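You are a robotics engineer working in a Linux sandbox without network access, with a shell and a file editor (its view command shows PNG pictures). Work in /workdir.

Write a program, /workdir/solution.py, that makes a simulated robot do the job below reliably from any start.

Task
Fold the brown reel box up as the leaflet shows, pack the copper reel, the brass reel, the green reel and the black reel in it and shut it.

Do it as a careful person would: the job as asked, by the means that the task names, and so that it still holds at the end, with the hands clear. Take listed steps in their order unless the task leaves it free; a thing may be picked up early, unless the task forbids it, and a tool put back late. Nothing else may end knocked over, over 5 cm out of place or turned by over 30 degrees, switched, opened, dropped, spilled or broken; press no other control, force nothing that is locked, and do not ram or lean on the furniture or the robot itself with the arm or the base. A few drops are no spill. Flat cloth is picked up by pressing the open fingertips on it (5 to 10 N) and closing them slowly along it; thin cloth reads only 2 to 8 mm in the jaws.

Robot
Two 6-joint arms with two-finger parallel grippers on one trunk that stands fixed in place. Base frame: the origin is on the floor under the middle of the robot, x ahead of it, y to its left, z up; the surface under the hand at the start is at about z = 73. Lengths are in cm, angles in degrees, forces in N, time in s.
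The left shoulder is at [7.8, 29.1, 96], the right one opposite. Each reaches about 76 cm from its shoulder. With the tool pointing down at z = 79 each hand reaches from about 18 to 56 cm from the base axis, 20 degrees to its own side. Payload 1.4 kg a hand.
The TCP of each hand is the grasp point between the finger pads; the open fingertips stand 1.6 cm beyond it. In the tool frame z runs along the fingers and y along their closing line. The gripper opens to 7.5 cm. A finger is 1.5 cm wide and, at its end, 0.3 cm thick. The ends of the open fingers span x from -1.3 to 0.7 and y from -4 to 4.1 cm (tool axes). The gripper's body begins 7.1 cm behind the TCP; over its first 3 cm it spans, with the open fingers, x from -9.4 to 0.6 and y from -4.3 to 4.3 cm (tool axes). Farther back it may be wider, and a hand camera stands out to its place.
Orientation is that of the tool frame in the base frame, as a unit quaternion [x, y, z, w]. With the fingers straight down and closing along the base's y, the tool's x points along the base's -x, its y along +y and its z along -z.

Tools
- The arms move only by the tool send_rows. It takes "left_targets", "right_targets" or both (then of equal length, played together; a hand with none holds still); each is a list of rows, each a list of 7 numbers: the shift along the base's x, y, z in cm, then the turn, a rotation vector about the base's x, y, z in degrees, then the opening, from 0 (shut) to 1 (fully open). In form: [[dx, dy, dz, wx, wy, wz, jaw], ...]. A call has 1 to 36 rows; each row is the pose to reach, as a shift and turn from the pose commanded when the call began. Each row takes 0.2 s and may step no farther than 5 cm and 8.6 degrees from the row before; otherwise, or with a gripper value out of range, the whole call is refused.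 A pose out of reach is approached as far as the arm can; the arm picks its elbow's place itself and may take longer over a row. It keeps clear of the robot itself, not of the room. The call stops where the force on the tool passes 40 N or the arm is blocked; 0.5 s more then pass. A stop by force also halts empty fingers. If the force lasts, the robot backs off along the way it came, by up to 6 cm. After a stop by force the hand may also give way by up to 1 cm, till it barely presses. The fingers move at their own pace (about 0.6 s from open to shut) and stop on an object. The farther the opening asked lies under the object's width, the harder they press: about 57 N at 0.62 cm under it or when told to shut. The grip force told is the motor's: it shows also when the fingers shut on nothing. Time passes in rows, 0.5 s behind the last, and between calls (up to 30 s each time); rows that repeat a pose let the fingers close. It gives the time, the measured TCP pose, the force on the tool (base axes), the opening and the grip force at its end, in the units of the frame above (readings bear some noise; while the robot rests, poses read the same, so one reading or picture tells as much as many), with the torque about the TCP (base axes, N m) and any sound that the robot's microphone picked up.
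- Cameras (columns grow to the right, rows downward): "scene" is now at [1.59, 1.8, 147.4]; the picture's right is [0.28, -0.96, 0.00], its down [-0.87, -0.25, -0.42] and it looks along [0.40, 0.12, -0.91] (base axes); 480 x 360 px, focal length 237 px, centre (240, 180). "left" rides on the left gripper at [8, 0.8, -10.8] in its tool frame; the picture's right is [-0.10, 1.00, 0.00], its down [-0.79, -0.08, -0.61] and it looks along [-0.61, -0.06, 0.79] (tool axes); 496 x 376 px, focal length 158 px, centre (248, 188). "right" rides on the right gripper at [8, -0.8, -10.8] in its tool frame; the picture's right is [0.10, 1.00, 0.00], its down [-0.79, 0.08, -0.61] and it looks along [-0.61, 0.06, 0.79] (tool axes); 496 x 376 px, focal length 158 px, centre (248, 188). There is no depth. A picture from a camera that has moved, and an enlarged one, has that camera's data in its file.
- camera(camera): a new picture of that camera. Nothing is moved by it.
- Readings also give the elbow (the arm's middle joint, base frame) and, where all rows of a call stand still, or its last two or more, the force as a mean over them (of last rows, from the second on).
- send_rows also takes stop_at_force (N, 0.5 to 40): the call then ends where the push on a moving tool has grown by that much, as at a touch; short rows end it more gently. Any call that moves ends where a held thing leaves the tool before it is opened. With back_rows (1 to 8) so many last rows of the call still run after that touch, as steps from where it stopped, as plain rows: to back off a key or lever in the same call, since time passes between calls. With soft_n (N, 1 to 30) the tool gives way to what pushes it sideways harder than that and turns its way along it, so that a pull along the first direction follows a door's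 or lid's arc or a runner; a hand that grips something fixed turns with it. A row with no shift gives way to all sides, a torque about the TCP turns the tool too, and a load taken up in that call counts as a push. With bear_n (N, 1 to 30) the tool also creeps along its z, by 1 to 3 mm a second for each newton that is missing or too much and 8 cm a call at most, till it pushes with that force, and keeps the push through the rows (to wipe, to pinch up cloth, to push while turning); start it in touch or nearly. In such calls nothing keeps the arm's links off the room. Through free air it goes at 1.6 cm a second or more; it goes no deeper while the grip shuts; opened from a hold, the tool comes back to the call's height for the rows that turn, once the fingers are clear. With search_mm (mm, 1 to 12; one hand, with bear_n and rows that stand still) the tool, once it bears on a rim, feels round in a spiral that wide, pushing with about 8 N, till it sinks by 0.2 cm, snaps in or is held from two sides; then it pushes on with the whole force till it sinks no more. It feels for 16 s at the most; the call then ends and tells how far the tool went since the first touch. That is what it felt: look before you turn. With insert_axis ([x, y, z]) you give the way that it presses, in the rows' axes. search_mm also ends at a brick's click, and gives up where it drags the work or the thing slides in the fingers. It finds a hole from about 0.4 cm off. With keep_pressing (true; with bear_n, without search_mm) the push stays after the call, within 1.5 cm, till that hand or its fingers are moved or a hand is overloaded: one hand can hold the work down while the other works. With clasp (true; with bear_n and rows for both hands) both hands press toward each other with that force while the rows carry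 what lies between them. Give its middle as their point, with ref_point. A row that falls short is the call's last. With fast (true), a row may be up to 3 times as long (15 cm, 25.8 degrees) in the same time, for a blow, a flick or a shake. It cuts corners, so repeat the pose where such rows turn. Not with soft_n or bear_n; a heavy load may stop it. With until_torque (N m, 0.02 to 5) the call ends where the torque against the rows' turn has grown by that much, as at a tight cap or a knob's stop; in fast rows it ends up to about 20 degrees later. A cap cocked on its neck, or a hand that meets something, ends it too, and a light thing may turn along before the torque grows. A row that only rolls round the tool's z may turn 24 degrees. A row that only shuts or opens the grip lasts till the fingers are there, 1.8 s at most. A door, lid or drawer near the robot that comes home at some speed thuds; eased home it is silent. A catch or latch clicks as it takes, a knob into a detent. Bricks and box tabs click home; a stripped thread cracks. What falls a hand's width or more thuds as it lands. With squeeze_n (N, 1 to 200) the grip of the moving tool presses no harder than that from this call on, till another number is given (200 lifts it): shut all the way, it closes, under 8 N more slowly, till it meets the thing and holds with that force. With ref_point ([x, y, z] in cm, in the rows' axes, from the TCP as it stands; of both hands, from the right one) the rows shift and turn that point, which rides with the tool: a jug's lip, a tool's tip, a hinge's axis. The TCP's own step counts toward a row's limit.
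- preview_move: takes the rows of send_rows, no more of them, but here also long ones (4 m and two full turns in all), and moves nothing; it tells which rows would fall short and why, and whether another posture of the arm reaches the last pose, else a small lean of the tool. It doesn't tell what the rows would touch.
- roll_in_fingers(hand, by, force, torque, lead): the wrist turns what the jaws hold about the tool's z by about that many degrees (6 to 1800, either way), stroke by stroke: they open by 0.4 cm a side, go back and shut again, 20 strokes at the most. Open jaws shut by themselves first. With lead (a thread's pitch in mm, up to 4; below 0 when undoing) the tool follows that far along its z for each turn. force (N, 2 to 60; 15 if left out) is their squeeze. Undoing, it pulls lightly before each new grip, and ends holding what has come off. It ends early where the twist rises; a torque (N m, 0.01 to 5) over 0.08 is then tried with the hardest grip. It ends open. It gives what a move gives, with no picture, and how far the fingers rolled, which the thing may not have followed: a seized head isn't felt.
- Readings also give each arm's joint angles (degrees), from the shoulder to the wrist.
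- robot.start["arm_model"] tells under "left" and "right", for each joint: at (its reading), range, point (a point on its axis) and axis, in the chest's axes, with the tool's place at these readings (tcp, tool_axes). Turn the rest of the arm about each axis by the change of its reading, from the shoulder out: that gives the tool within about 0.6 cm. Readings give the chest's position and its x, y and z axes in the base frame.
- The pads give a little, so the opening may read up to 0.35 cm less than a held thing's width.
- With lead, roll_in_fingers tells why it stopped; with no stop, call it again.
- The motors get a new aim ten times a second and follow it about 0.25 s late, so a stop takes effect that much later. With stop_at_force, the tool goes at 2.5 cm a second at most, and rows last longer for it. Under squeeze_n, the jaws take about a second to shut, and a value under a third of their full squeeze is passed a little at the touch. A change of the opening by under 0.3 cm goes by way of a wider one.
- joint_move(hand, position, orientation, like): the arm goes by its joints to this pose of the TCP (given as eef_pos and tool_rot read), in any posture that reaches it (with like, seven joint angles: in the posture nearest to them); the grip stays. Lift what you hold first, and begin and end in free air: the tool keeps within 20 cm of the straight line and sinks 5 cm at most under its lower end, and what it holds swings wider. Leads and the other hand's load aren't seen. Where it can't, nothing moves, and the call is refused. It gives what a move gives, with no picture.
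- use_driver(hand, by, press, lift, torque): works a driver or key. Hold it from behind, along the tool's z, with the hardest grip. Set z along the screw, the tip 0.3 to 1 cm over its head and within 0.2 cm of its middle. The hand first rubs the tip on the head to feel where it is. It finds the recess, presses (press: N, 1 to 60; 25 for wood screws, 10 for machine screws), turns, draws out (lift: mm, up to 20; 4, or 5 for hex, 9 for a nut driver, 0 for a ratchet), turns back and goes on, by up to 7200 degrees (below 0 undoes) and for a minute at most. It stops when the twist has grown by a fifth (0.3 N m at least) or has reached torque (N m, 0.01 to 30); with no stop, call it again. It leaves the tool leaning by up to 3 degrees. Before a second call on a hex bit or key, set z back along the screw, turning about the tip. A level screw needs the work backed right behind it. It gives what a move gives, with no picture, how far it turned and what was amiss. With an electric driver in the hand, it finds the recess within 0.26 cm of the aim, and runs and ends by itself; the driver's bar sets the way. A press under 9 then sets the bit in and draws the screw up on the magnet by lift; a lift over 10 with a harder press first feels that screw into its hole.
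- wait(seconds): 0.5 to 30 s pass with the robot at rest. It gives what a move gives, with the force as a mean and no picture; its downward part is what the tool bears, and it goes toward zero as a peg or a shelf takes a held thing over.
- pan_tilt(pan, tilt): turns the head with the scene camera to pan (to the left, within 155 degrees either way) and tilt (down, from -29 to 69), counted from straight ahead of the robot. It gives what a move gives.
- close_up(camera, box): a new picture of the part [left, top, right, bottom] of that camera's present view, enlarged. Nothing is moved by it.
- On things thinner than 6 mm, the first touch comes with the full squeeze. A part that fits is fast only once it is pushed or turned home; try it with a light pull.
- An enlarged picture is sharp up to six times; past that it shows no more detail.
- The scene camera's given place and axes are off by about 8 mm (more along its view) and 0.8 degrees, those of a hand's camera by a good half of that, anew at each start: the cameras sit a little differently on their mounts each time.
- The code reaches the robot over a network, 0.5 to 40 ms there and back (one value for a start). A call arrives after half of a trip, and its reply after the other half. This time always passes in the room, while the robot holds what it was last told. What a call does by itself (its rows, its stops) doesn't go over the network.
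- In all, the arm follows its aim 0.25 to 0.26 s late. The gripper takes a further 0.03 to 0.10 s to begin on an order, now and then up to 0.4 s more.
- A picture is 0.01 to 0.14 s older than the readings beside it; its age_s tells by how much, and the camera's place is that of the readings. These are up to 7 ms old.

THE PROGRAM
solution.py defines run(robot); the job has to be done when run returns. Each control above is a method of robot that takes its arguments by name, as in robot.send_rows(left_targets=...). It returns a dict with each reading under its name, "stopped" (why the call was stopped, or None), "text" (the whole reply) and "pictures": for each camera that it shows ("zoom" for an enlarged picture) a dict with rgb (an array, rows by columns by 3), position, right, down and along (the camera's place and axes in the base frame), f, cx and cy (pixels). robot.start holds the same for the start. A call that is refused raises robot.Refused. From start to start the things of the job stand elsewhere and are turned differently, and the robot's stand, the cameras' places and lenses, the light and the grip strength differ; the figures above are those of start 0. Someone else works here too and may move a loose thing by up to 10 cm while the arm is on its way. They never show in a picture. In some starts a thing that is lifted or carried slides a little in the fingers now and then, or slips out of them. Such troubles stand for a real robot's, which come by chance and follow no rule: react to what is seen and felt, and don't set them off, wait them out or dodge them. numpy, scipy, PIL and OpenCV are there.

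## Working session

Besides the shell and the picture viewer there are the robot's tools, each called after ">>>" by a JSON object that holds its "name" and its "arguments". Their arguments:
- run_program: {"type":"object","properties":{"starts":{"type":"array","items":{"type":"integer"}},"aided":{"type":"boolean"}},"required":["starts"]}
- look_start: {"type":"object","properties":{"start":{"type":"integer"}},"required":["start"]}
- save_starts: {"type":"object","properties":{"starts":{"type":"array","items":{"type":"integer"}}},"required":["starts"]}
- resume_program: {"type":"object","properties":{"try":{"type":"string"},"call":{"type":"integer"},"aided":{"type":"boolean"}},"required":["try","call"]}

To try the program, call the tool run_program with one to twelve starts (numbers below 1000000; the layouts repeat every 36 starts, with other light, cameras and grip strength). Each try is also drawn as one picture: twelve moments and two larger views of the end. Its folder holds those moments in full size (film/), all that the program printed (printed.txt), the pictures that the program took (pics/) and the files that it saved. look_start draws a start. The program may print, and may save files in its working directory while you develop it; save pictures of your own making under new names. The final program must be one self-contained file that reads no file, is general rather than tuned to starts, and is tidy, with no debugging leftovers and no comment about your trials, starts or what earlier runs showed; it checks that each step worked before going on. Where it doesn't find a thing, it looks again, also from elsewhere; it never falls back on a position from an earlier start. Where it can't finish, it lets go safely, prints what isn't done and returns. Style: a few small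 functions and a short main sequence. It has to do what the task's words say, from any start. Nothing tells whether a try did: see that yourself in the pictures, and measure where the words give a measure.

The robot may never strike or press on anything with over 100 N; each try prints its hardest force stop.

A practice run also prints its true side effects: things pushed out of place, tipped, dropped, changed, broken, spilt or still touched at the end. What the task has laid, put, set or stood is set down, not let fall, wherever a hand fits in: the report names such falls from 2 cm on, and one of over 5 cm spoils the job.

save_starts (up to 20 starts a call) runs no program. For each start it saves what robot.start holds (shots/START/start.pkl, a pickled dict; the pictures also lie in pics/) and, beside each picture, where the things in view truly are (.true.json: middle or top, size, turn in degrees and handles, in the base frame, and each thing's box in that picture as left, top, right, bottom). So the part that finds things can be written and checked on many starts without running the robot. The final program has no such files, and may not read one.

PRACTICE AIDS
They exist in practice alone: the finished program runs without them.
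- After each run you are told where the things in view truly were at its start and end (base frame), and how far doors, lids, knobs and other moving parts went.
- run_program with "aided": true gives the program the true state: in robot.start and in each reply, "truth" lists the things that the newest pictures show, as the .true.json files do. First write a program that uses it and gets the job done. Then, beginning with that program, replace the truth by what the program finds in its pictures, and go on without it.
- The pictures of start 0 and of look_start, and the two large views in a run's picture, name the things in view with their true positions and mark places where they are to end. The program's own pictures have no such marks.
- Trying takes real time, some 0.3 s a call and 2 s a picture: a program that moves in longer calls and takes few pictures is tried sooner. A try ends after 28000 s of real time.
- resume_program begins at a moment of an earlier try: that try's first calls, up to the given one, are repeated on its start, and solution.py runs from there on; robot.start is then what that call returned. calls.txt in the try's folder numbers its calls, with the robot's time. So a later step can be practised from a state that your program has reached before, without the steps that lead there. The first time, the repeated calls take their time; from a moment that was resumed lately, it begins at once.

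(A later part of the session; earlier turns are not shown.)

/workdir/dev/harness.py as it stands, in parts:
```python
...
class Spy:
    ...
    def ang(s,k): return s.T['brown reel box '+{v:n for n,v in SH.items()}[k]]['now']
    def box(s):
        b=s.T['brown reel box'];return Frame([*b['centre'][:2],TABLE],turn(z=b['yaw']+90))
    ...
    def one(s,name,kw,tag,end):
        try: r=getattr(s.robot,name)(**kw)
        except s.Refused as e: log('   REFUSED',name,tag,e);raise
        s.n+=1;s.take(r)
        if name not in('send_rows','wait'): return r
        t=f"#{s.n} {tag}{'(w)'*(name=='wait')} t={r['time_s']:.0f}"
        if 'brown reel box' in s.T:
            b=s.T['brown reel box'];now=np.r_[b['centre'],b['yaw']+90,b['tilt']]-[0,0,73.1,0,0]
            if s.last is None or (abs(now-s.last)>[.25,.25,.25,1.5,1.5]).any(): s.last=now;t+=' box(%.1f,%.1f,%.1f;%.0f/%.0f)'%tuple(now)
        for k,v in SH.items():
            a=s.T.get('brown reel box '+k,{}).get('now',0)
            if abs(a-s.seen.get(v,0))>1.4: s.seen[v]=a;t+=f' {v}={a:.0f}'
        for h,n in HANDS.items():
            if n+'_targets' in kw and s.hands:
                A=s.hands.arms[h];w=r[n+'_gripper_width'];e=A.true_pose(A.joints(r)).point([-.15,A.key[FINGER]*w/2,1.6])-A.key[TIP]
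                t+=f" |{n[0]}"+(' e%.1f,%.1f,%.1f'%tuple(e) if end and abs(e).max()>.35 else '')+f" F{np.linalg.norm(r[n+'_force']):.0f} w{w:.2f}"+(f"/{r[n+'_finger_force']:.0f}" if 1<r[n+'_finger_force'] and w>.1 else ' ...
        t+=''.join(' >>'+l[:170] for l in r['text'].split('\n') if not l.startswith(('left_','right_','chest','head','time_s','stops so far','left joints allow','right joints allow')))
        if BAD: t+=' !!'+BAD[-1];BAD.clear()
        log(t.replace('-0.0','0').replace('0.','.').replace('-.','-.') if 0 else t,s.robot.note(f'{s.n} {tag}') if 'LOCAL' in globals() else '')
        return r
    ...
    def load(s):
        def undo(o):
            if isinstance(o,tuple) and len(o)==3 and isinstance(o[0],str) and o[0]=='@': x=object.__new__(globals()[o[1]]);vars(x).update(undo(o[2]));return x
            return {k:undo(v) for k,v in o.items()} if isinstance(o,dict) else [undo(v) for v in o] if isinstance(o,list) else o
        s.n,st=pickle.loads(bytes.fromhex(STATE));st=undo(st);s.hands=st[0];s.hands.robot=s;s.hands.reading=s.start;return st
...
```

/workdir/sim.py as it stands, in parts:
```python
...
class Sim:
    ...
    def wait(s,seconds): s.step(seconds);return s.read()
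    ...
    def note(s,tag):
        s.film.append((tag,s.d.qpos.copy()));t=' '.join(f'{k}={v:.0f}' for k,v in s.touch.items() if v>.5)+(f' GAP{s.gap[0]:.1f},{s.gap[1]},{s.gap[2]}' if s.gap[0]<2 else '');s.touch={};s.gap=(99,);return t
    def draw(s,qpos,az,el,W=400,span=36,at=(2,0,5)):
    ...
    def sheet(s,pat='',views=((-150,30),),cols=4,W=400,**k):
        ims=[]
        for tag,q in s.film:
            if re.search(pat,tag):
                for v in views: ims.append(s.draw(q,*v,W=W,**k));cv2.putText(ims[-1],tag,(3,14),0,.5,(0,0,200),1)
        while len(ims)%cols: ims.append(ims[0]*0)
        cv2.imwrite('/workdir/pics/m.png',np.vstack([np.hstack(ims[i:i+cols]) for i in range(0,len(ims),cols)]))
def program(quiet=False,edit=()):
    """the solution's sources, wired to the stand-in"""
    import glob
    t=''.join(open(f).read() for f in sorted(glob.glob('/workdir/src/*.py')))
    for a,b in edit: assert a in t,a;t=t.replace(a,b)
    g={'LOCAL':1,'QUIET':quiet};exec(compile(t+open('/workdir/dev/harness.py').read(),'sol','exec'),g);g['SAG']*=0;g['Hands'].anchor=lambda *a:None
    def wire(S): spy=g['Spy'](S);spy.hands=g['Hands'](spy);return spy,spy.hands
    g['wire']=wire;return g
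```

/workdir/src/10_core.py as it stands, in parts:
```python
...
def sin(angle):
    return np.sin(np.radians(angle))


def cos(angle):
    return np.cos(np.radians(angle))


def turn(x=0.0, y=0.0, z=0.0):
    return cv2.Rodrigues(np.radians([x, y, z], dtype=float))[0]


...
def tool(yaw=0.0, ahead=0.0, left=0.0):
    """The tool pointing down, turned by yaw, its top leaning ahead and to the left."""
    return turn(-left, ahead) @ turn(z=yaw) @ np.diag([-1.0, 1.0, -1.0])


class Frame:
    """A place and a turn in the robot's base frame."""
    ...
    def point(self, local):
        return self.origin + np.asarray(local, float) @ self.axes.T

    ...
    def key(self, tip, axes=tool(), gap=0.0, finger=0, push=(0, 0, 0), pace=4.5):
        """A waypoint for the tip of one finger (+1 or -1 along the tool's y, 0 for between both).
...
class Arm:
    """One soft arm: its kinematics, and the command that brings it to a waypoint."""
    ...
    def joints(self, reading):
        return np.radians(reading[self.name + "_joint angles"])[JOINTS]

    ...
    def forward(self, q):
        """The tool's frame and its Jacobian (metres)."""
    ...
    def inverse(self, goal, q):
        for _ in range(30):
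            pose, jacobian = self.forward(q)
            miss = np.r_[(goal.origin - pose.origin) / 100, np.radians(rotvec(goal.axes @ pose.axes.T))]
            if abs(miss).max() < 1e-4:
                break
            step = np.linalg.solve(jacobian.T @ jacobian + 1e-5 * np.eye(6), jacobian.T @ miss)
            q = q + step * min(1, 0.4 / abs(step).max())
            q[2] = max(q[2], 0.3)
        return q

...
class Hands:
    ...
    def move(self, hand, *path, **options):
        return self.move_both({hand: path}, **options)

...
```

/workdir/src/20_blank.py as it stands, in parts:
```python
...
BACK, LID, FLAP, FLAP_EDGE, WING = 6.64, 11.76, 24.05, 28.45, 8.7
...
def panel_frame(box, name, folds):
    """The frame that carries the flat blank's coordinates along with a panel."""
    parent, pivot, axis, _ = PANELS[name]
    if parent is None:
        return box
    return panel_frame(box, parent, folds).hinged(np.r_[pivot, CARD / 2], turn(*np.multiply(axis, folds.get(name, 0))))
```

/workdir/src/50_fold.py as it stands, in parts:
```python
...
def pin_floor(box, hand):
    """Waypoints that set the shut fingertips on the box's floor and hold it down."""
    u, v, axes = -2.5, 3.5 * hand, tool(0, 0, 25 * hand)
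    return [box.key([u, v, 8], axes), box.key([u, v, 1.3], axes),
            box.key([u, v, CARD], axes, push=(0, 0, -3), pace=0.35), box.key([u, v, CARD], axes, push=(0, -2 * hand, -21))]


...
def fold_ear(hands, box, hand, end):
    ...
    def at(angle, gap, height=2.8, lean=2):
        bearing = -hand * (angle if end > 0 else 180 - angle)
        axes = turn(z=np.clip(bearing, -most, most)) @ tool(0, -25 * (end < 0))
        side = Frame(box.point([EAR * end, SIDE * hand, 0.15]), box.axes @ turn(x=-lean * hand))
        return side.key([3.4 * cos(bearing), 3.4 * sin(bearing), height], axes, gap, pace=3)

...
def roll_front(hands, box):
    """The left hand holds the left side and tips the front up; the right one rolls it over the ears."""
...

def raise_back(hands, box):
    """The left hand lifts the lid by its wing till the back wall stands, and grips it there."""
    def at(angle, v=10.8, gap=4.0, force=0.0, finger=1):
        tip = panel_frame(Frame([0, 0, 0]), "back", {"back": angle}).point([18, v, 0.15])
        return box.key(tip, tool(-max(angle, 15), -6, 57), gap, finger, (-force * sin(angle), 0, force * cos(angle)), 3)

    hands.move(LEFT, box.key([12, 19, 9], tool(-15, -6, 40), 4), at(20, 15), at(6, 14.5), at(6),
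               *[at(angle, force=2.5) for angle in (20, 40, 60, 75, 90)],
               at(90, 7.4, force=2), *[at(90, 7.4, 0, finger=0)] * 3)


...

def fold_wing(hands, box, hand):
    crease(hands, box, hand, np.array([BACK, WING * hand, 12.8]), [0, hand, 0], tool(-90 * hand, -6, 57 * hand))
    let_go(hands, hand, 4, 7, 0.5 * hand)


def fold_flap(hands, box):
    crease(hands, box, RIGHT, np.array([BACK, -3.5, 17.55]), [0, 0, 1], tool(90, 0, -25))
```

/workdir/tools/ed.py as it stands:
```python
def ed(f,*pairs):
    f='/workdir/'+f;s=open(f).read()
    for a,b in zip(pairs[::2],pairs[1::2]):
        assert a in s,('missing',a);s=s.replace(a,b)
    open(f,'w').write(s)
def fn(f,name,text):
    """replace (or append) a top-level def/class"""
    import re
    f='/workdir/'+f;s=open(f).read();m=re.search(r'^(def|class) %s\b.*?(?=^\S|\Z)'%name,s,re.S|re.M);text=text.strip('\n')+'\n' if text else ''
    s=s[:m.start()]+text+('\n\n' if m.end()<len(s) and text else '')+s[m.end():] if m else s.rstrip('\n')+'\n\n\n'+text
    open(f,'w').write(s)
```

View /workdir/pics/m.png

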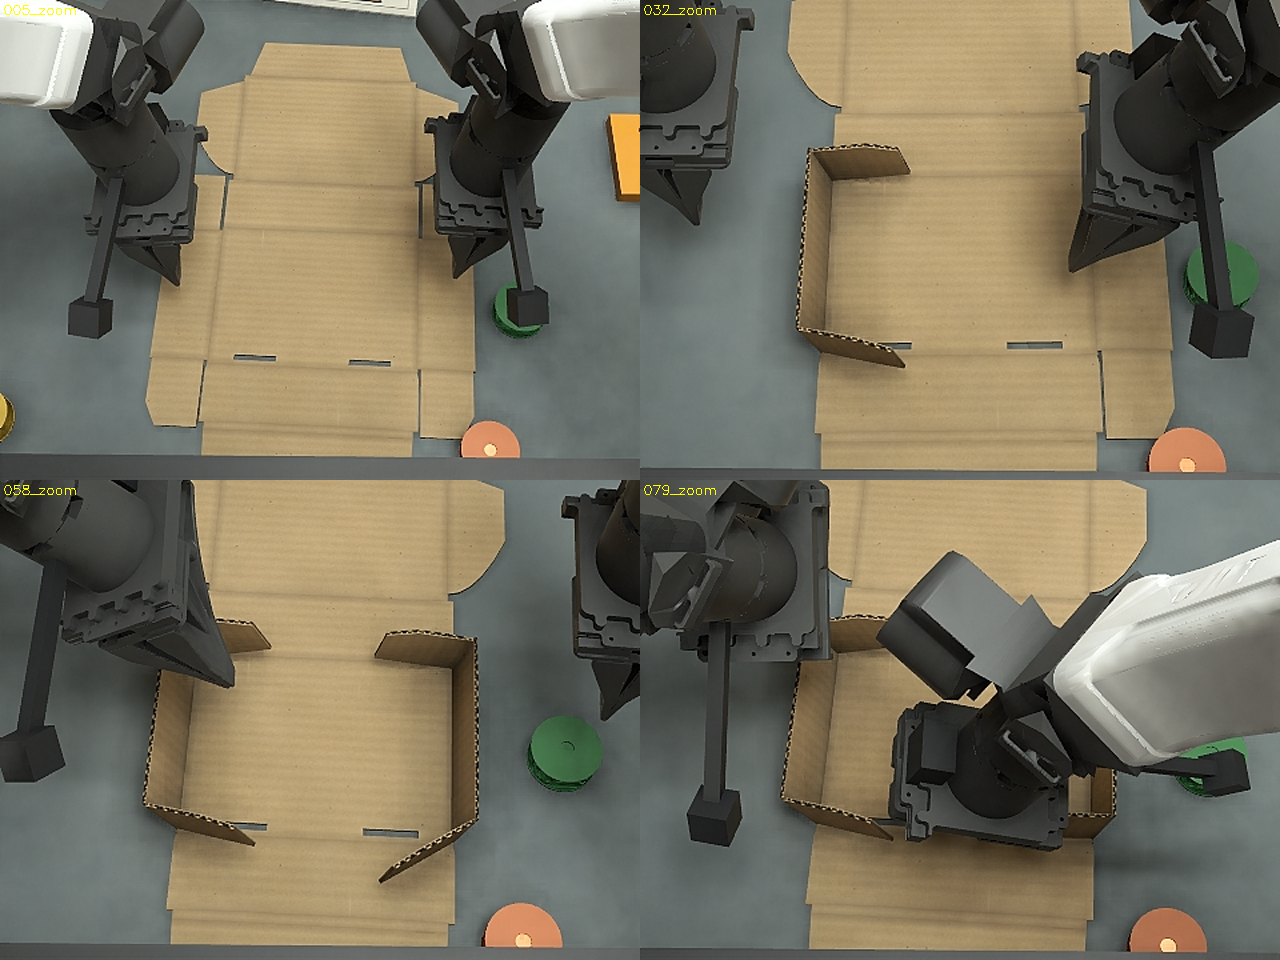

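```bash
cd /workdir
PYTHONPATH=tools python3 - <<'EOF'
from ed import *
ed('src/50_fold.py','tool(0, -25 * (end < 0))','tool(0, -33 * (end < 0))','push=(0, -2 * hand, -21)','push=(0, -2 * hand, -14)')
for n in('crease','fold_wing','fold_flap'): fn('src/50_fold.py',n,'')
fn('src/50_fold.py','raise_back','''
def raise_back(hands, box, hand, edge):
    """One finger gets under the lid's edge and lifts it till the back wall stands."""
    def at(angle, depth=2.2, force=0.0):
        tip = panel_frame(Frame([0, 0, 0]), "back", {"back": angle}).point([19.5, (edge - depth) * hand, 0.15])
        axes = tool(-hand * np.clip(angle, 15, 80), -6, 55 * hand)
        return box.key(tip, axes, 7, hand, (-force * sin(angle), 0, force * cos(angle)), 3)

    hands.move(hand, at(40, -3), at(6, -1.5), at(6), *[at(angle, force=2.5) for angle in (20, 40, 60, 80, 100)])
    hands.wait(1.5)
    hands.move(hand, at(75, force=1), at(45), at(42, -2.5))
''')
fn('src/50_fold.py','crease','''
def crease(hands, box, hand, name, raised, dwell):
    """Grips the flap or a wing, lays the lid on the table, rolls the panel over and presses it flat."""
    if name == "flap":
        hinge, outward, slant = np.array([FLAP, 3 * hand, 0.15]), 0, 35 * hand
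    else:
        hinge, outward, slant = np.array([18.8, WING * hand, 0.15]), 90 * hand, 15 * hand

    def at(lid, fold, gap, roll=None, radius=2.4, finger=0, down=0.0, pace=3.0):
        frame = Frame(panel_frame(box, "back", {"back": lid}).point(hinge), box.axes @ turn(y=-lid) @ turn(z=outward))
        axes = turn(y=90 - (fold if roll is None else roll)) @ tool(-90 * hand, 0, slant)
        return frame.key(radius * np.array([cos(fold), 0, sin(fold)]), axes, gap, finger * hand, (0, 0, -down), pace)

    hands.move(hand, at(raised, 25, 6, 35, 8, pace=4.5), at(raised, -15, 6, 35), at(raised, 5, 2.5, 35), *[at(raised, 35, 0)] * 2)
    hands.move(hand, at(raised * 0.6, 65, 0), at(raised * 0.25, 95, 0, down=1), at(0, 125, 0, down=4))
    hands.move(hand, at(0, 128, 1, 118, finger=1, down=6), at(0, 140, 2.5, 105, finger=1, down=8),
               at(0, 165, 3.2, 92, finger=1, down=12))
    hands.wait(dwell)
    hands.move(hand, at(0, 160, 3.2, 92, finger=1, down=3), at(0, 120, 3.2, 95, finger=1), at(8, 95, 3.2, 95, 8))
''')
ed('dev/harness.py',"""        t+=''.join(' >>'""","""        if s.hands and 'LOCAL' not in globals() and end:
            with open('wr.pkl','ab') as f: pickle.dump([(s.n,name,h,A.inverse(A.command,A.joints(r)),A.joints(r),A.forward(A.joints(r))[1],r[A.name+'_force'],r[A.name+'_torque']) for h,A in s.hands.arms.items()],f)
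        t+=''.join(' >>'""")
EOF
cat > loc/u3.py <<'EOF'
import sys,time;sys.path.insert(0,'/workdir');from sim import *
globals().update(program());t=time.time()
S=Sim((33,0,0),rest=dict(LS=83,RS=83,LF=78,RF=77,LB=88,RB=88));spy,H=wire(S)
roll_front(H,spy.box());spy.split=int(sys.argv[1]);S.film=[]
raise_back(H,spy.box(),1,13);crease(H,spy.box(),1,'flap',spy.ang('BW')+.7*spy.ang('LID'),4);crease(H,spy.box(),1,('wing',1),spy.ang('BW')+.55*spy.ang('LID'),1)
S.sheet('crease',[(-140,20)],span=40,at=(12,0,8),cols=6,W=300)
EOF
python3 loc/u3.py 6 | cut -c1-260
```

```text
#1 roll_front t=4 box(33.1,0.0,0.0;0/0) RS=83 LS=82 RF=77 LF=78 RB=88 LB=88 |l F3 w0.37/57 |r F5 w-0.05 LS:l_tipp=57 LS:l_tipn=57
#2 roll_front t=6 box(35.0,0.1,5.0;-0/45) BW=42 LID=3 |l F13 w0.37/57 LS:l_tipp=57 LS:l_tipn=57
#3 roll_front t=8 |r F3 w-0.05 LS:l_tipp=57 LS:l_tipn=57
#4 roll_front t=12 box(33.9,0.0,0.0;3/0) RS=80 LS=89 RF=85 LF=88 FW=69 WT=8 IW=7 BW=17 LID=-1 |l F18 w0.37/57 |r e-0.1,-0.4,-0.1 F5 w-0.05 LS:l_tipp=57 LS:l_tipn=58 IW:r_tipn=5 FW:LF=1
#5 roll_front t=15 RS=90 RF=89 LF=89 FW=89 WT=103 IW=24 |r e2.7,0.1,1.8 F15 w4.52/2 FW:LF=4 FW:RF=1 IW:r_tipn=10 LS:l_tipp=57 LS:l_tipn=57 RF:WT=7 IW:RF=7 IW:LF=5 LF:WT=4 GAP1.9,r_finp,plate
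#6 roll_front t=17 box(33.6,0.0,0.0;2/0) RS=88 WT=90 IW=90 |r e1.1,0.4,1.2 F13 w1.04/57 FW:LF=5 FW:RF=3 LF:WT=6 RF:WT=7 IW:LF=9 IW:RF=5 IW:r_tipn=58 LS:l_tipp=127 LS:l_tipn=148 FW:r_tipp=57 B:IW=32 CLICK=1
#7 roll_front t=18 |l e0.4,0.1,-0.2 F6 w0.37/57 FW:LF=1 FW:RF=1 FW:r_tipp=57 IW:LF=9 IW:RF=5 IW:r_tipn=58 LS:l_tipp=57 LS:l_tipn=57 GAP1.7,l_body,r_body
#8 roll_front t=19 |l F6 w2.50 FW:LF=1 FW:RF=1 FW:r_tipp=57 IW:LF=8 IW:RF=4 IW:r_tipn=57 LS:l_tipp=22 LS:l_tipn=22 GAP1.7,l_body,r_body
#9 raise_back.6 t=20 |l F7 w5.88 FW:LF=1 FW:RF=1 FW:r_tipp=57 IW:LF=4 IW:RF=4 IW:r_tipn=57
#10 raise_back.12 t=22 |l F8 w7.00 FW:LF=1 FW:RF=1 FW:r_tipp=57 IW:LF=4 IW:RF=4 IW:r_tipn=57
#11 raise_back.18 t=23 FW=91 BW=35 LID=5 LW=4 |l F9 w7.01 FW:LF=1 FW:RF=2 FW:r_tipp=58 RF:WT=1 IW:LF=5 IW:RF=5 IW:r_tipn=57 LW:l_finp=2 LW:l_tipp=1
#12 raise_back.24 t=25 box(33.7,0.0,0.2;0/2) BW=68 LID=9 LW=7 |l F9 w7.01/1 FW:LF=3 FW:RF=3 FW:r_tipp=58 RF:WT=1 IW:LF=6 IW:RF=6 IW:r_tipn=56 LW:l_finp=2 LW:l_tipp=1
#13 raise_back.30 t=26 RB=90 LB=90 BW=90 |l e0.3,0.8,-0.7 F12 w7.02/2 FW:LF=5 FW:RF=6 FW:r_tipp=59 RF:WT=3 IW:LF=8 IW:RF=7 IW:r_tipn=56 BW:LB=2 LW:l_finp=2 LW:l_tipp=4 BW:RB=1
#14 raise_back(w) t=28 FW:LF=6 FW:RF=5 FW:r_tipp=59 IW:LF=7 IW:RF=7 IW:r_tipn=56 BW:LB=1 BW:RB=1 LW:l_tipp=3
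#15 raise_back.6 t=29 RB=89 LB=89 BW=49 LID=0 LW=0 |l F8 w7.00 FW:LF=3 FW:RF=3 FW:r_tipp=58 IW:LF=7 IW:RF=7 IW:r_tipn=57 BW:LB=1 BW:RB=1 LW:l_tipp=3 LW:l_finp=2
#16 raise_back.12 t=30 BW=44 |l F8 w7.00 FW:LF=1 FW:RF=1 FW:r_tipp=57 IW:LF=4 IW:RF=4 IW:r_tipn=57
#17 crease.6 t=32 box(33.6,0.2,0.1;1/0) |l F9 w6.17 !!ik left [21, 31, 163, 3156, 54, -63] 16.4 FW:LF=1 FW:RF=1 FW:r_tipp=57 IW:LF=4 IW:RF=4 IW:r_tipn=57
#18 crease.12 t=32 BW=40 LID=-1 |l F44 w6.17 >>stopped: the force passed its limit FW:LF=1 FW:RF=1 FW:r_tipp=57 RF:WT=1 IW:LF=4 IW:RF=4 IW:r_tipn=57 LID:l_tipn=1
#19 crease.6 t=34 box(35.3,-1.1,0.0;-7/0) BW=0 LID=87 LW=4 |l F15 w0.50/57 FW:LF=1 FW:RF=1 FW:r_tipp=57 RF:WT=4 IW:LF=12 IW:RF=12 IW:r_tipn=62 LID:l_tipn=45 FL:l_body=6 FL:l_finp=6 LW:l_finp=20 LID:l_finp=45 LF:WT=4 LID:l_finn=21 FL:l_finn=10 LID:l_tipp=12
#20 crease.12 t=35 box(35.3,-1.1,0.0;-6/0) BW=8 LW=0 |l e-9.1,0.9,4.8 F6 w0.39/57 >>stopped: the force passed its limit FW:LF=1 FW:RF=2 FW:r_tipp=57 IW:LF=12 IW:RF=15 IW:r_tipn=62 LID:l_finp=27 LID:l_tipp=51 LID:l_finn=11 LID:l_tipn=57 FL:l_body=3 FL:l_finn=5 
#21 crease.6 t=36 LID=84 LW=6 |l F4 w0.92/6 >>stopped: the force passed its limit FW:LF=1 FW:RF=2 FW:r_tipp=57 IW:LF=13 IW:RF=15 IW:r_tipn=62 LID:l_finp=17 LID:l_tipp=17 LID:l_tipn=37 LW:l_finp=3 FL:l_body=10 LF:WT=4 RF:WT=5 FL:l_finp=1
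#22 crease(w) t=40 LID=82 FW:LF=2 FW:RF=2 FW:r_tipp=57 IW:LF=12 IW:RF=16 IW:r_tipn=63 LID:l_finp=4 LID:l_tipn=8 LW:l_finp=3 RF:WT=4 LF:WT=5
#23 crease.6 t=41 BW=-2 LID=67 FL=15 LW=-0 |l F9 w3.29/8 FW:LF=1 FW:RF=1 FW:r_tipp=57 IW:LF=12 IW:RF=12 IW:r_tipn=63 LID:l_finp=2 LID:l_tipn=20 FL:l_finp=7 LW:l_finp=3 RF:WT=3 FL:l_body=4
#24 crease.12 t=42 box(35.9,-1.3,0.4;-8/3) BW=16 LID=54 FL=9 |l e-4.3,0.1,-2.5 F5 w3.26/6 FW:LF=1 FW:RF=1 FW:r_tipp=57 IW:LF=10 IW:RF=10 IW:r_tipn=61 LID:l_tipn=12 FL:l_body=14 FL:l_finp=11 LF:WT=1 RF:WT=1
#25 crease.6 t=44 box(36.1,-0.4,0.6;-2/5) BW=15 LID=44 FL=3 |l F7 w4.60 FW:LF=1 FW:RF=1 FW:r_tipp=56 LF:WT=1 RF:WT=1 IW:LF=6 IW:RF=6 IW:r_tipn=59 LID:l_tipn=6 FL:l_finp=3
#26 crease.12 t=45 BW=19 LID=47 |l F6 w6.00 FW:LF=1 FW:RF=1 FW:r_tipp=56 LF:WT=1 RF:WT=1 IW:LF=5 IW:RF=5 IW:r_tipn=58 LID:l_tipn=1
#27 crease.18 t=47 BW=17 LID=31 LW=33 |l e0.5,0.3,-0.9 F7 w0.57/57 FW:LF=1 FW:RF=1 FW:r_tipp=56 LF:WT=1 RF:WT=1 IW:LF=5 IW:RF=5 IW:r_tipn=59 LID:l_tipn=56 LW:l_finp=3 LW:l_tipp=58 LW:l_finn=7
#28 crease.6 t=48 box(36.3,-0.5,0.6;-4/4) BW=2 LW=75 |l F10 w0.64/57 !!ik left [38, 148, 17, 1234, 128, 26] 39.6 FW:LF=1 FW:RF=1 FW:r_tipp=56 LF:WT=1 RF:WT=1 IW:LF=6 IW:RF=6 IW:r_tipn=59 LID:l_tipn=79 LW:l_tipp=58 LW:l_finn=4
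#29 crease.12 t=50 box(36.5,-1.0,0.5;-7/4) BW=-14 LW=105 |l F39 w0.41/57 FW:LF=1 FW:RF=1 FW:r_tipp=55 LF:WT=1 RF:WT=1 IW:LF=7 IW:RF=7 IW:r_tipn=60 LID:l_tipn=99 LW:l_tipp=58 LW:l_finn=12 LW:l_finp=6 LW:l_tipn=47
#30 crease.18 t=51 BW=-12 LW=107 |l F257 w0.37/57 >>stopped: the force passed its limit FW:LF=1 FW:RF=1 FW:r_tipp=55 IW:LF=7 IW:RF=7 IW:r_tipn=59 LID:l_tipn=80 LW:l_tipp=58 LW:l_tipn=96
#31 crease.6 t=51 box(36.1,-0.7,0.4;-5/3) BW=-10 LID=24 |l F24 w0.55/4 >>stopped: the force passed its limit !!ik left [32, 145, 63, 2330, 98, 22] 33.7 FW:LF=1 FW:RF=1 FW:r_tipp=56 IW:LF=6 IW:RF=6 IW:r_tipn=59 LID:l_tipn=42 LW:l_tipp=23 LW:l_tipn=28 LW:l_finp=
#32 crease(w) t=52 LID=23 FW:LF=1 FW:RF=1 FW:r_tipp=56 RF:WT=1 IW:LF=6 IW:RF=6 IW:r_tipn=59 LID:l_tipn=3 LW:l_finp=5 LW:l_tipn=5 LF:WT=1
#33 crease.6 t=53 box(35.8,-0.5,0.4;-4/3) LID=13 LW=92 |l F11 w1.43/3 >>stopped: the force passed its limit !!ik left [31, 60, 46, 1134, 103, 20] 0.0 FW:LF=1 FW:RF=1 FW:r_tipp=56 IW:LF=6 IW:RF=6 IW:r_tipn=59 LW:l_finp=5 LW:l_tipn=4 RF:WT=2 LF:WT=3 LID:l_tipn=3
```

View /workdir/pics/m.png

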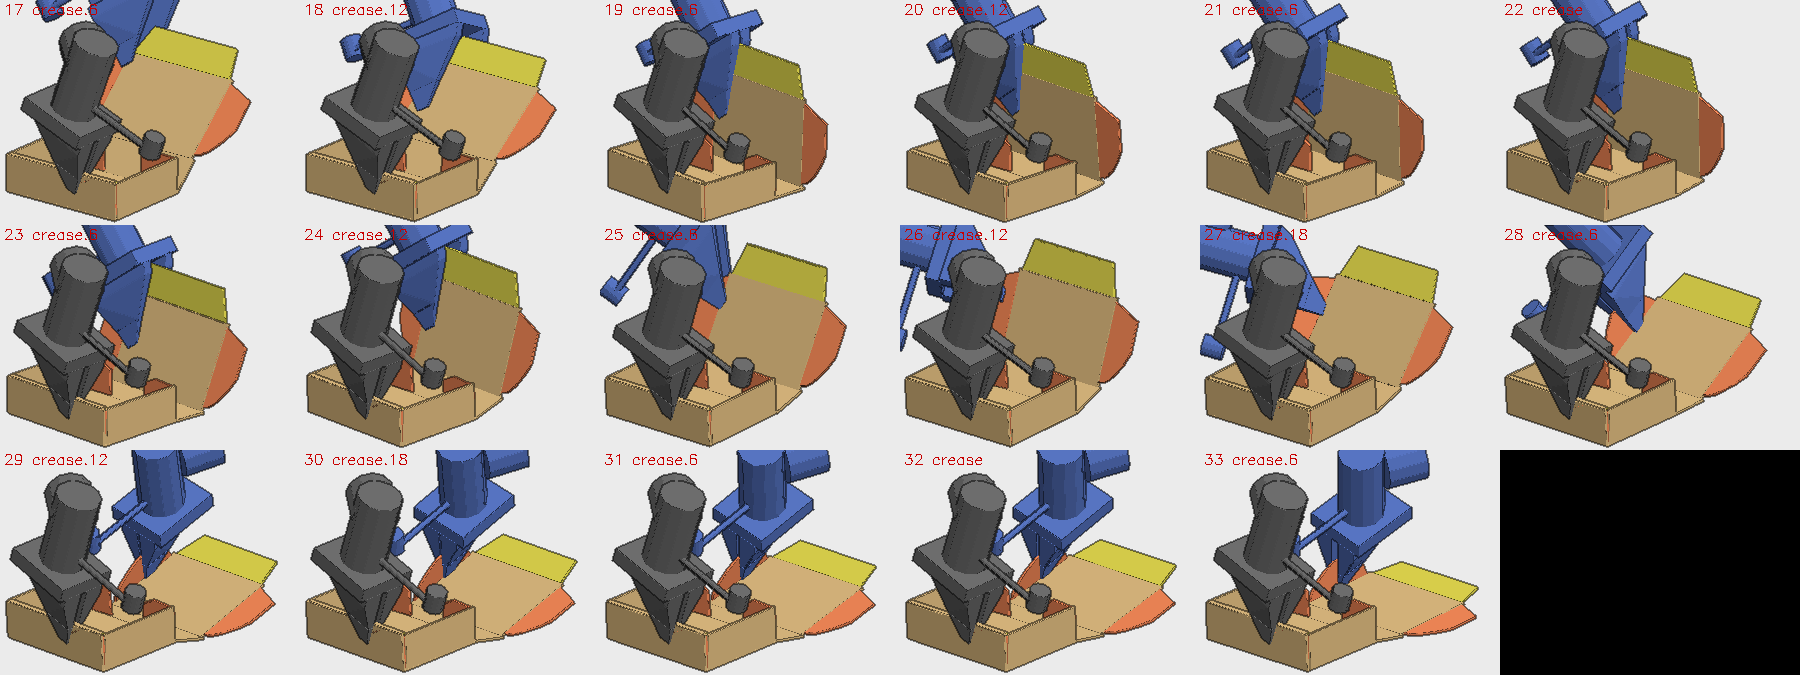

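```bash
cd /workdir && PYTHONPATH=tools python3 - <<'EOF'
from ed import *
ed('sim.py',"for k,v in s.touch.items() if v>.5)","for k,v in s.touch.items() if v>1.5 and not(s.locked and re.search('FW|WT|IW',k) and re.search('[LR]F|r_tip',k)) or k=='CLICK')")
EOF
cat > loc/reach.py <<'EOF'
import sys,time;sys.path.insert(0,'/workdir');from sim import *
globals().update(program())
A=Arm('left',pickle.load(open('/workdir/shots/0/start.pkl','rb')));print(np.degrees(A.limits).round(),A.points,A.axes,A.tcp.origin)
def xmax(y,z,o):
    q=A.q.copy();R=tool(*o);best=0
    for s in np.linspace(0,1,8): Rs=tool(*np.array(o)*s);q=A.inverse(Frame(np.array([32,y,73+z])-Rs@[0,0,1.6],Rs),q)
    for x in np.arange(32,75,1.):
        g=Frame(np.array([x,y,73+z])-R@[0,0,1.6],R);q=A.inverse(g,q)
        if np.linalg.norm(A.forward(q)[0].origin-g.origin)>.1 or q[2]<.5: break
        if (q>A.limits[0]+.05).all() and (q<A.limits[1]-.05).all(): best=x
    return int(best)
for yaw in(-90,0,70):
  for y,z in((3,3),(3,15)):
    print('yaw',yaw,'y,z',y,z,' | '.join(f'lat{l}: '+' '.join(str(xmax(y,z,(yaw,a,l))) for a in(-45,-30,-15,0,15)) for l in(-30,0,25,50)))
EOF
python3 loc/reach.py
```

```text
[[-148.  -88.    2.  -88.    2. -118.]
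 [ 173.  118.  175.   88.  178.  118.]] [[  6.    30.    91.93]
 [  7.78  29.1   96.02]
 [ 11.24  27.35 122.14]
 [ 33.74  15.97 122.75]
 [ 37.29  14.18 115.36]
 [ 33.76  15.93 111.82]] [[ 0.    0.   -1.  ]
 [ 0.45  0.89  0.  ]
 [ 0.45  0.89  0.  ]
 [ 0.45  0.89  0.  ]
 [ 0.89 -0.45  0.  ]
 [ 0.    0.01  1.  ]] [29.33 15.8  98.73]
yaw -90 y,z 3 3 lat-30: 56 49 42 33 0 | lat0: 67 61 55 48 41 | lat25: 72 67 61 55 48 | lat50: 74 71 65 59 52
yaw -90 y,z 3 15 lat-30: 55 46 0 0 0 | lat0: 66 59 52 44 33 | lat25: 71 65 59 52 44 | lat50: 74 70 64 57 50
yaw 0 y,z 3 3 lat-30: 57 50 42 33 0 | lat0: 67 60 53 47 40 | lat25: 70 65 58 52 45 | lat50: 71 67 61 55 48
yaw 0 y,z 3 15 lat-30: 55 46 0 0 0 | lat0: 65 57 50 43 33 | lat25: 69 63 56 49 43 | lat50: 72 66 60 54 47
yaw 70 y,z 3 3 lat-30: 64 57 49 0 0 | lat0: 71 65 58 52 45 | lat25: 73 68 62 56 50 | lat50: 72 68 63 58 51
yaw 70 y,z 3 15 lat-30: 62 54 0 0 0 | lat0: 69 63 55 48 38 | lat25: 72 67 60 54 47 | lat50: 73 69 63 57 51
```

```bash
cd /workdir
PYTHONPATH=tools python3 - <<'EOF'
from ed import *
ed('src/10_core.py','''            q = q + step * min(1, 0.4 / abs(step).max())
''','''            q = np.clip(q + step * min(1, 0.4 / abs(step).max()), *self.limits)
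''')
fn('src/50_fold.py','raise_back','''
def raise_back(hands, box, hand, edge):
    """One finger gets under the lid's edge and lifts it till the back wall stands."""
    def at(angle, depth=2.2, force=0.0):
        folds = {"back": min(angle, 90), "lid": max(angle - 90, 0)}
        tip = panel_frame(Frame([0, 0, 0]), "lid", folds).point([19.5, (edge - depth) * hand, 0.15])
        axes = tool(-hand * np.clip(angle, 15, 90), -6, 55 * hand)
        return box.key(tip, axes, 7, hand, (-force * sin(angle), 0, force * cos(angle)), 3)

    hands.move(hand, at(40, -3), at(6, -1.5), at(6), *[at(angle, force=3) for angle in (20, 40, 60, 80, 100, 118)])
    hands.wait(2)
    hands.move(hand, at(85, force=1), at(52), at(52, -2.5))
''')
fn('src/50_fold.py','crease','''
def crease(hands, box, hand, name, folds, dwell):
    """Grips the flap or a wing, lays the lid on the table, rolls the panel over and presses it flat."""
    if name == "flap":
        hinge, outward, slant = [FLAP, 4 * hand, 0.15], 0, 42 * hand
    else:
        hinge, outward, slant = [18.8, WING * hand, 0.15], 90 * hand, 36 * hand

    def at(raised, fold, gap, roll=None, radius=2.4, finger=0, down=0.0, pace=3.0):
        lid = panel_frame(box, "lid", {part: folds[part] * raised for part in ("back", "lid")})
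        frame = Frame(lid.point(hinge), lid.axes @ turn(z=outward))
        axes = turn(y=90 - (fold if roll is None else roll)) @ tool(-90 * hand, 0, slant)
        return frame.key(radius * np.array([cos(fold), 0, sin(fold)]), axes, gap, finger * hand, (0, 0, -down), pace)

    hands.move(hand, at(1, 22, 6, 42, 7, pace=4.5), at(1, -15, 6, 38), at(1, 5, 2.5, 38), *[at(1, 38, 0)] * 2)
    hands.move(hand, at(0.6, 70, 0), at(0.25, 100, 0, down=1), at(0, 120, 0, down=4))
    hands.move(hand, at(0, 124, 1, 114, finger=1, down=6), at(0, 140, 2.5, 105, finger=1, down=8),
               at(0, 165, 3.2, 96, finger=1, down=12))
    hands.wait(dwell)
    hands.move(hand, at(0, 160, 3.2, 96, finger=1, down=3), at(0.1, 120, 3.2, 100, finger=1), at(0.2, 95, 3.2, 100, 8))
''')
EOF
cat > loc/u3.py <<'EOF'
import sys,time;sys.path.insert(0,'/workdir');from sim import *
g=program();globals().update(g);t=time.time()
S=Sim((33,0,0),rest=dict(LS=83,RS=83,LF=78,RF=77,LB=88,RB=88));spy,H=wire(S);g['QUIET']=1
roll_front(H,spy.box());S.film=[];g['QUIET']=0;F=lambda:dict(back=spy.ang('BW'),lid=spy.ang('LID'))
raise_back(H,spy.box(),1,13);spy.split=int(sys.argv[1]);crease(H,spy.box(),1,'flap',F(),4);crease(H,spy.box(),1,('wing',1),F(),1)
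S.sheet('crease',[(130,20)],span=34,at=(16,0,8),cols=6,W=300)
EOF
python3 loc/u3.py 6 | cut -c1-200
```

```text
#9 raise_back t=25 box(33.5,0.3,0.3;2/2) RB=90 LB=90 FW=91 BW=90 LID=15 LW=9 |l e0.8,0.6,-0.2 F12 w7.03/2 LW:l_finp=2 LW:l_tipp=5 BW:LB=3 BW:RB=2
#10 raise_back(w) t=27 BW:LB=3 BW:RB=2 LW:l_tipp=4
#11 raise_back t=29 RB=89 LB=89 BW=45 LID=1 LW=-0 |l F8 w7.00 BW:LB=3 BW:RB=2 LW:l_tipp=4 LW:l_finp=2
#12 crease.6 t=30 box(33.5,0.3,0.1;2/0) |l F12 w6.00 !!ik left [18, 62, 25, 77, 51, -64] 0.0 
#13 crease.12 t=32 BW=48 LID=6 FL=28 |l e-1.2,-0.3,0.5 F14 w0.37/57 FL:l_tipp=57 FL:l_finp=6 FL:l_tipn=57
#14 crease.6 t=33 BW=1 LID=1 FL=119 |l F7 w0.37/57 FL:l_tipp=59 FL:l_tipn=57
#15 crease.6 t=35 FL=96 |l e2.5,0.5,0.7 F13 w3.21 FL:l_tipp=24 FL:l_tipn=20 FL:l_finp=6 LID:l_tipn=6
#16 crease(w) t=39 LID:l_tipn=8 FL:l_finp=4
#17 crease.6 t=41 BW=23 FL=64 |l F6 w3.20 LID:l_tipn=8 FL:l_finp=4
#18 crease.12 t=41 BW=19 FL=62 |l e0.2,0.0,0.4 F2 w3.20 
#19 crease.6 t=43 |l F7 w4.32 FL:l_tipp=2
#20 crease.12 t=44 |l F4 w5.44 
#21 crease.18 t=46 |l F6 w2.50 
#22 crease.24 t=47 LID=-1 LW=38 |l F6 w0.37/57 LW:l_tipp=57 LW:l_tipn=57
#23 crease.6 t=48 BW=11 LW=75 |l F5 w0.37/57 LW:l_tipp=57 LW:l_tipn=57
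#24 crease.12 t=50 BW=-0 LW=113 |l F10 w0.37/57 LW:l_tipp=58 LW:l_tipn=57
#25 crease.18 t=51 BW=2 LID=-3 LW=120 |l e0.3,-0.7,0.5 F13 w0.37/57 LW:l_tipp=59 LW:l_tipn=56
#26 crease.6 t=52 BW=-0 LID=0 LW=94 |l e-0.6,2.2,0.5 F15 w3.20 LW:l_tipp=25 LW:l_tipn=20 LID:l_tipn=19 LW:l_finp=4
#27 crease(w) t=53 LID:l_tipn=13 LW:l_finp=3
#28 crease.6 t=55 box(33.8,0.1,0.1;-1/0) BW=20 LW=63 |l e0.1,0.2,0.4 F6 w3.20 LID:l_tipn=12 LW:l_finp=3
```

View /workdir/pics/m.png

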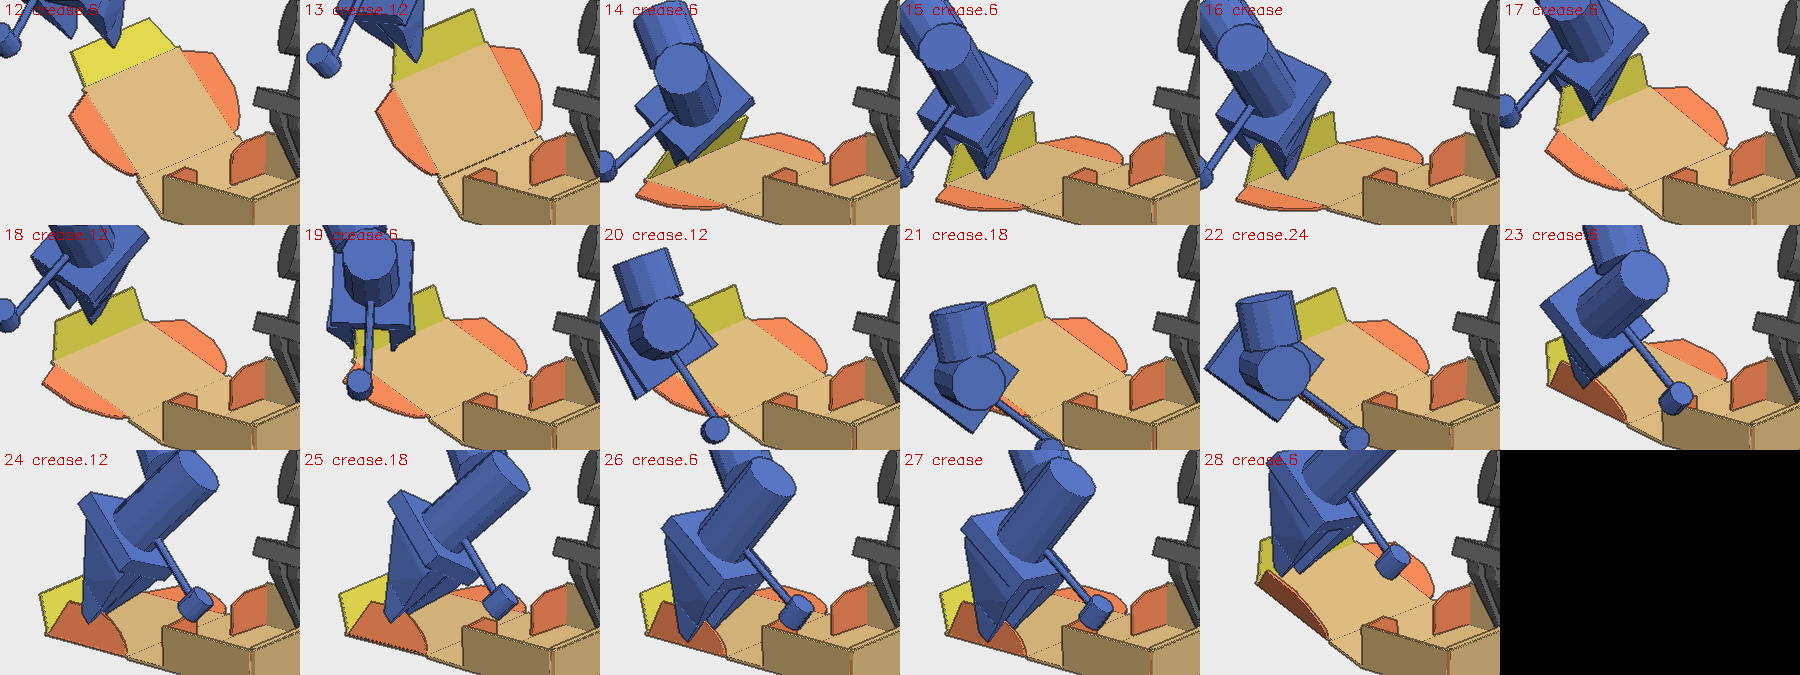

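```bash
cd /workdir && PYTHONPATH=tools python3 - <<'EOF'
from ed import *
ed('src/50_fold.py','80, 100, 118)','80, 105, 130)','at(85, force=1), at(52), at(52, -2.5)','at(90, force=1), at(58), at(58, -2.5)')
fn('src/50_fold.py','crease','''
def crease(hands, box, hand, name, folds):
    """Grips the flap or a wing, lays the lid on the table, rolls the panel over and presses it flat."""
    if name == "flap":
        hinge, outward, slant, spring, dwell = [FLAP, 4 * hand, 0.15], 0, 42 * hand, 9, 4
    else:
        hinge, outward, slant, spring, dwell = [18.8, WING * hand, 0.15], 90 * hand, 40 * hand, 6, 1

    def at(raised, fold, gap, roll=None, radius=2.7, finger=0, force=0.0, down=0.0, pace=3.0):
        lid = panel_frame(box, "lid", {part: folds[part] * raised for part in ("back", "lid")})
        frame = Frame(lid.point(hinge), lid.axes @ turn(z=outward))
        axes = turn(y=90 - (fold if roll is None else roll)) @ tool(-90 * hand, 0, slant)
        push = (-force * sin(fold), 0, force * cos(fold) - down)
        return frame.key([radius * cos(fold), 0, radius * sin(fold)], axes, gap, finger * hand, push, pace)

    def pressing(fold, gap, roll, force):
        return at(0, fold, gap, roll, finger=1, force=force, down=2)

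    hands.move(hand, at(1, 22, 6, 42, 7, pace=4.5), at(1, -15, 6, 38), at(1, 5, 2.5, 38), *[at(1, 38, 0)] * 2)
    hands.move(hand, at(0.6, 70, 0), at(0.25, 100, 0, down=1), at(0, 125, 0, down=2))
    hands.move(hand, pressing(130, 1, 118, spring), pressing(148, 2.5, 105, spring), pressing(168, 3, 96, spring + 4))
    hands.wait(dwell)
    hands.move(hand, pressing(160, 3, 96, 2), at(0.1, 120, 3, 100, finger=1), at(0.2, 95, 3, 100, 9))
''')
EOF
python3 loc/u3.py 0 | cut -c1-200
```

```text
#9 raise_back t=25 box(33.5,0.2,0.2;2/2) RB=91 LB=90 FW=91 BW=90 LID=25 LW=10 |l e1.3,0.5,0.2 F12 w7.03/2 LW:l_finp=2 LW:l_tipp=5 BW:LB=3 BW:RB=2
#10 raise_back(w) t=27 BW:LB=3 BW:RB=2 LW:l_tipp=4
#11 raise_back t=29 RB=89 LB=89 BW=46 LID=7 LW=-0 |l F8 w7.00 BW:LB=3 BW:RB=2 LW:l_tipp=4Traceback (most recent call last):
  File "/workdir/loc/u3.py", line 5, in <module>
    raise_back(H,spy.box(),1,13);spy.split=int(sys.argv[1]);crease(H,spy.box(),1,'flap',F(),4);crease(H,spy.box(),1,('wing',1),F(),1)
                                                            ~~~~~~^^^^^^^^^^^^^^^^^^^^^^^^^^^^
TypeError: crease() takes 5 positional arguments but 6 were given
```

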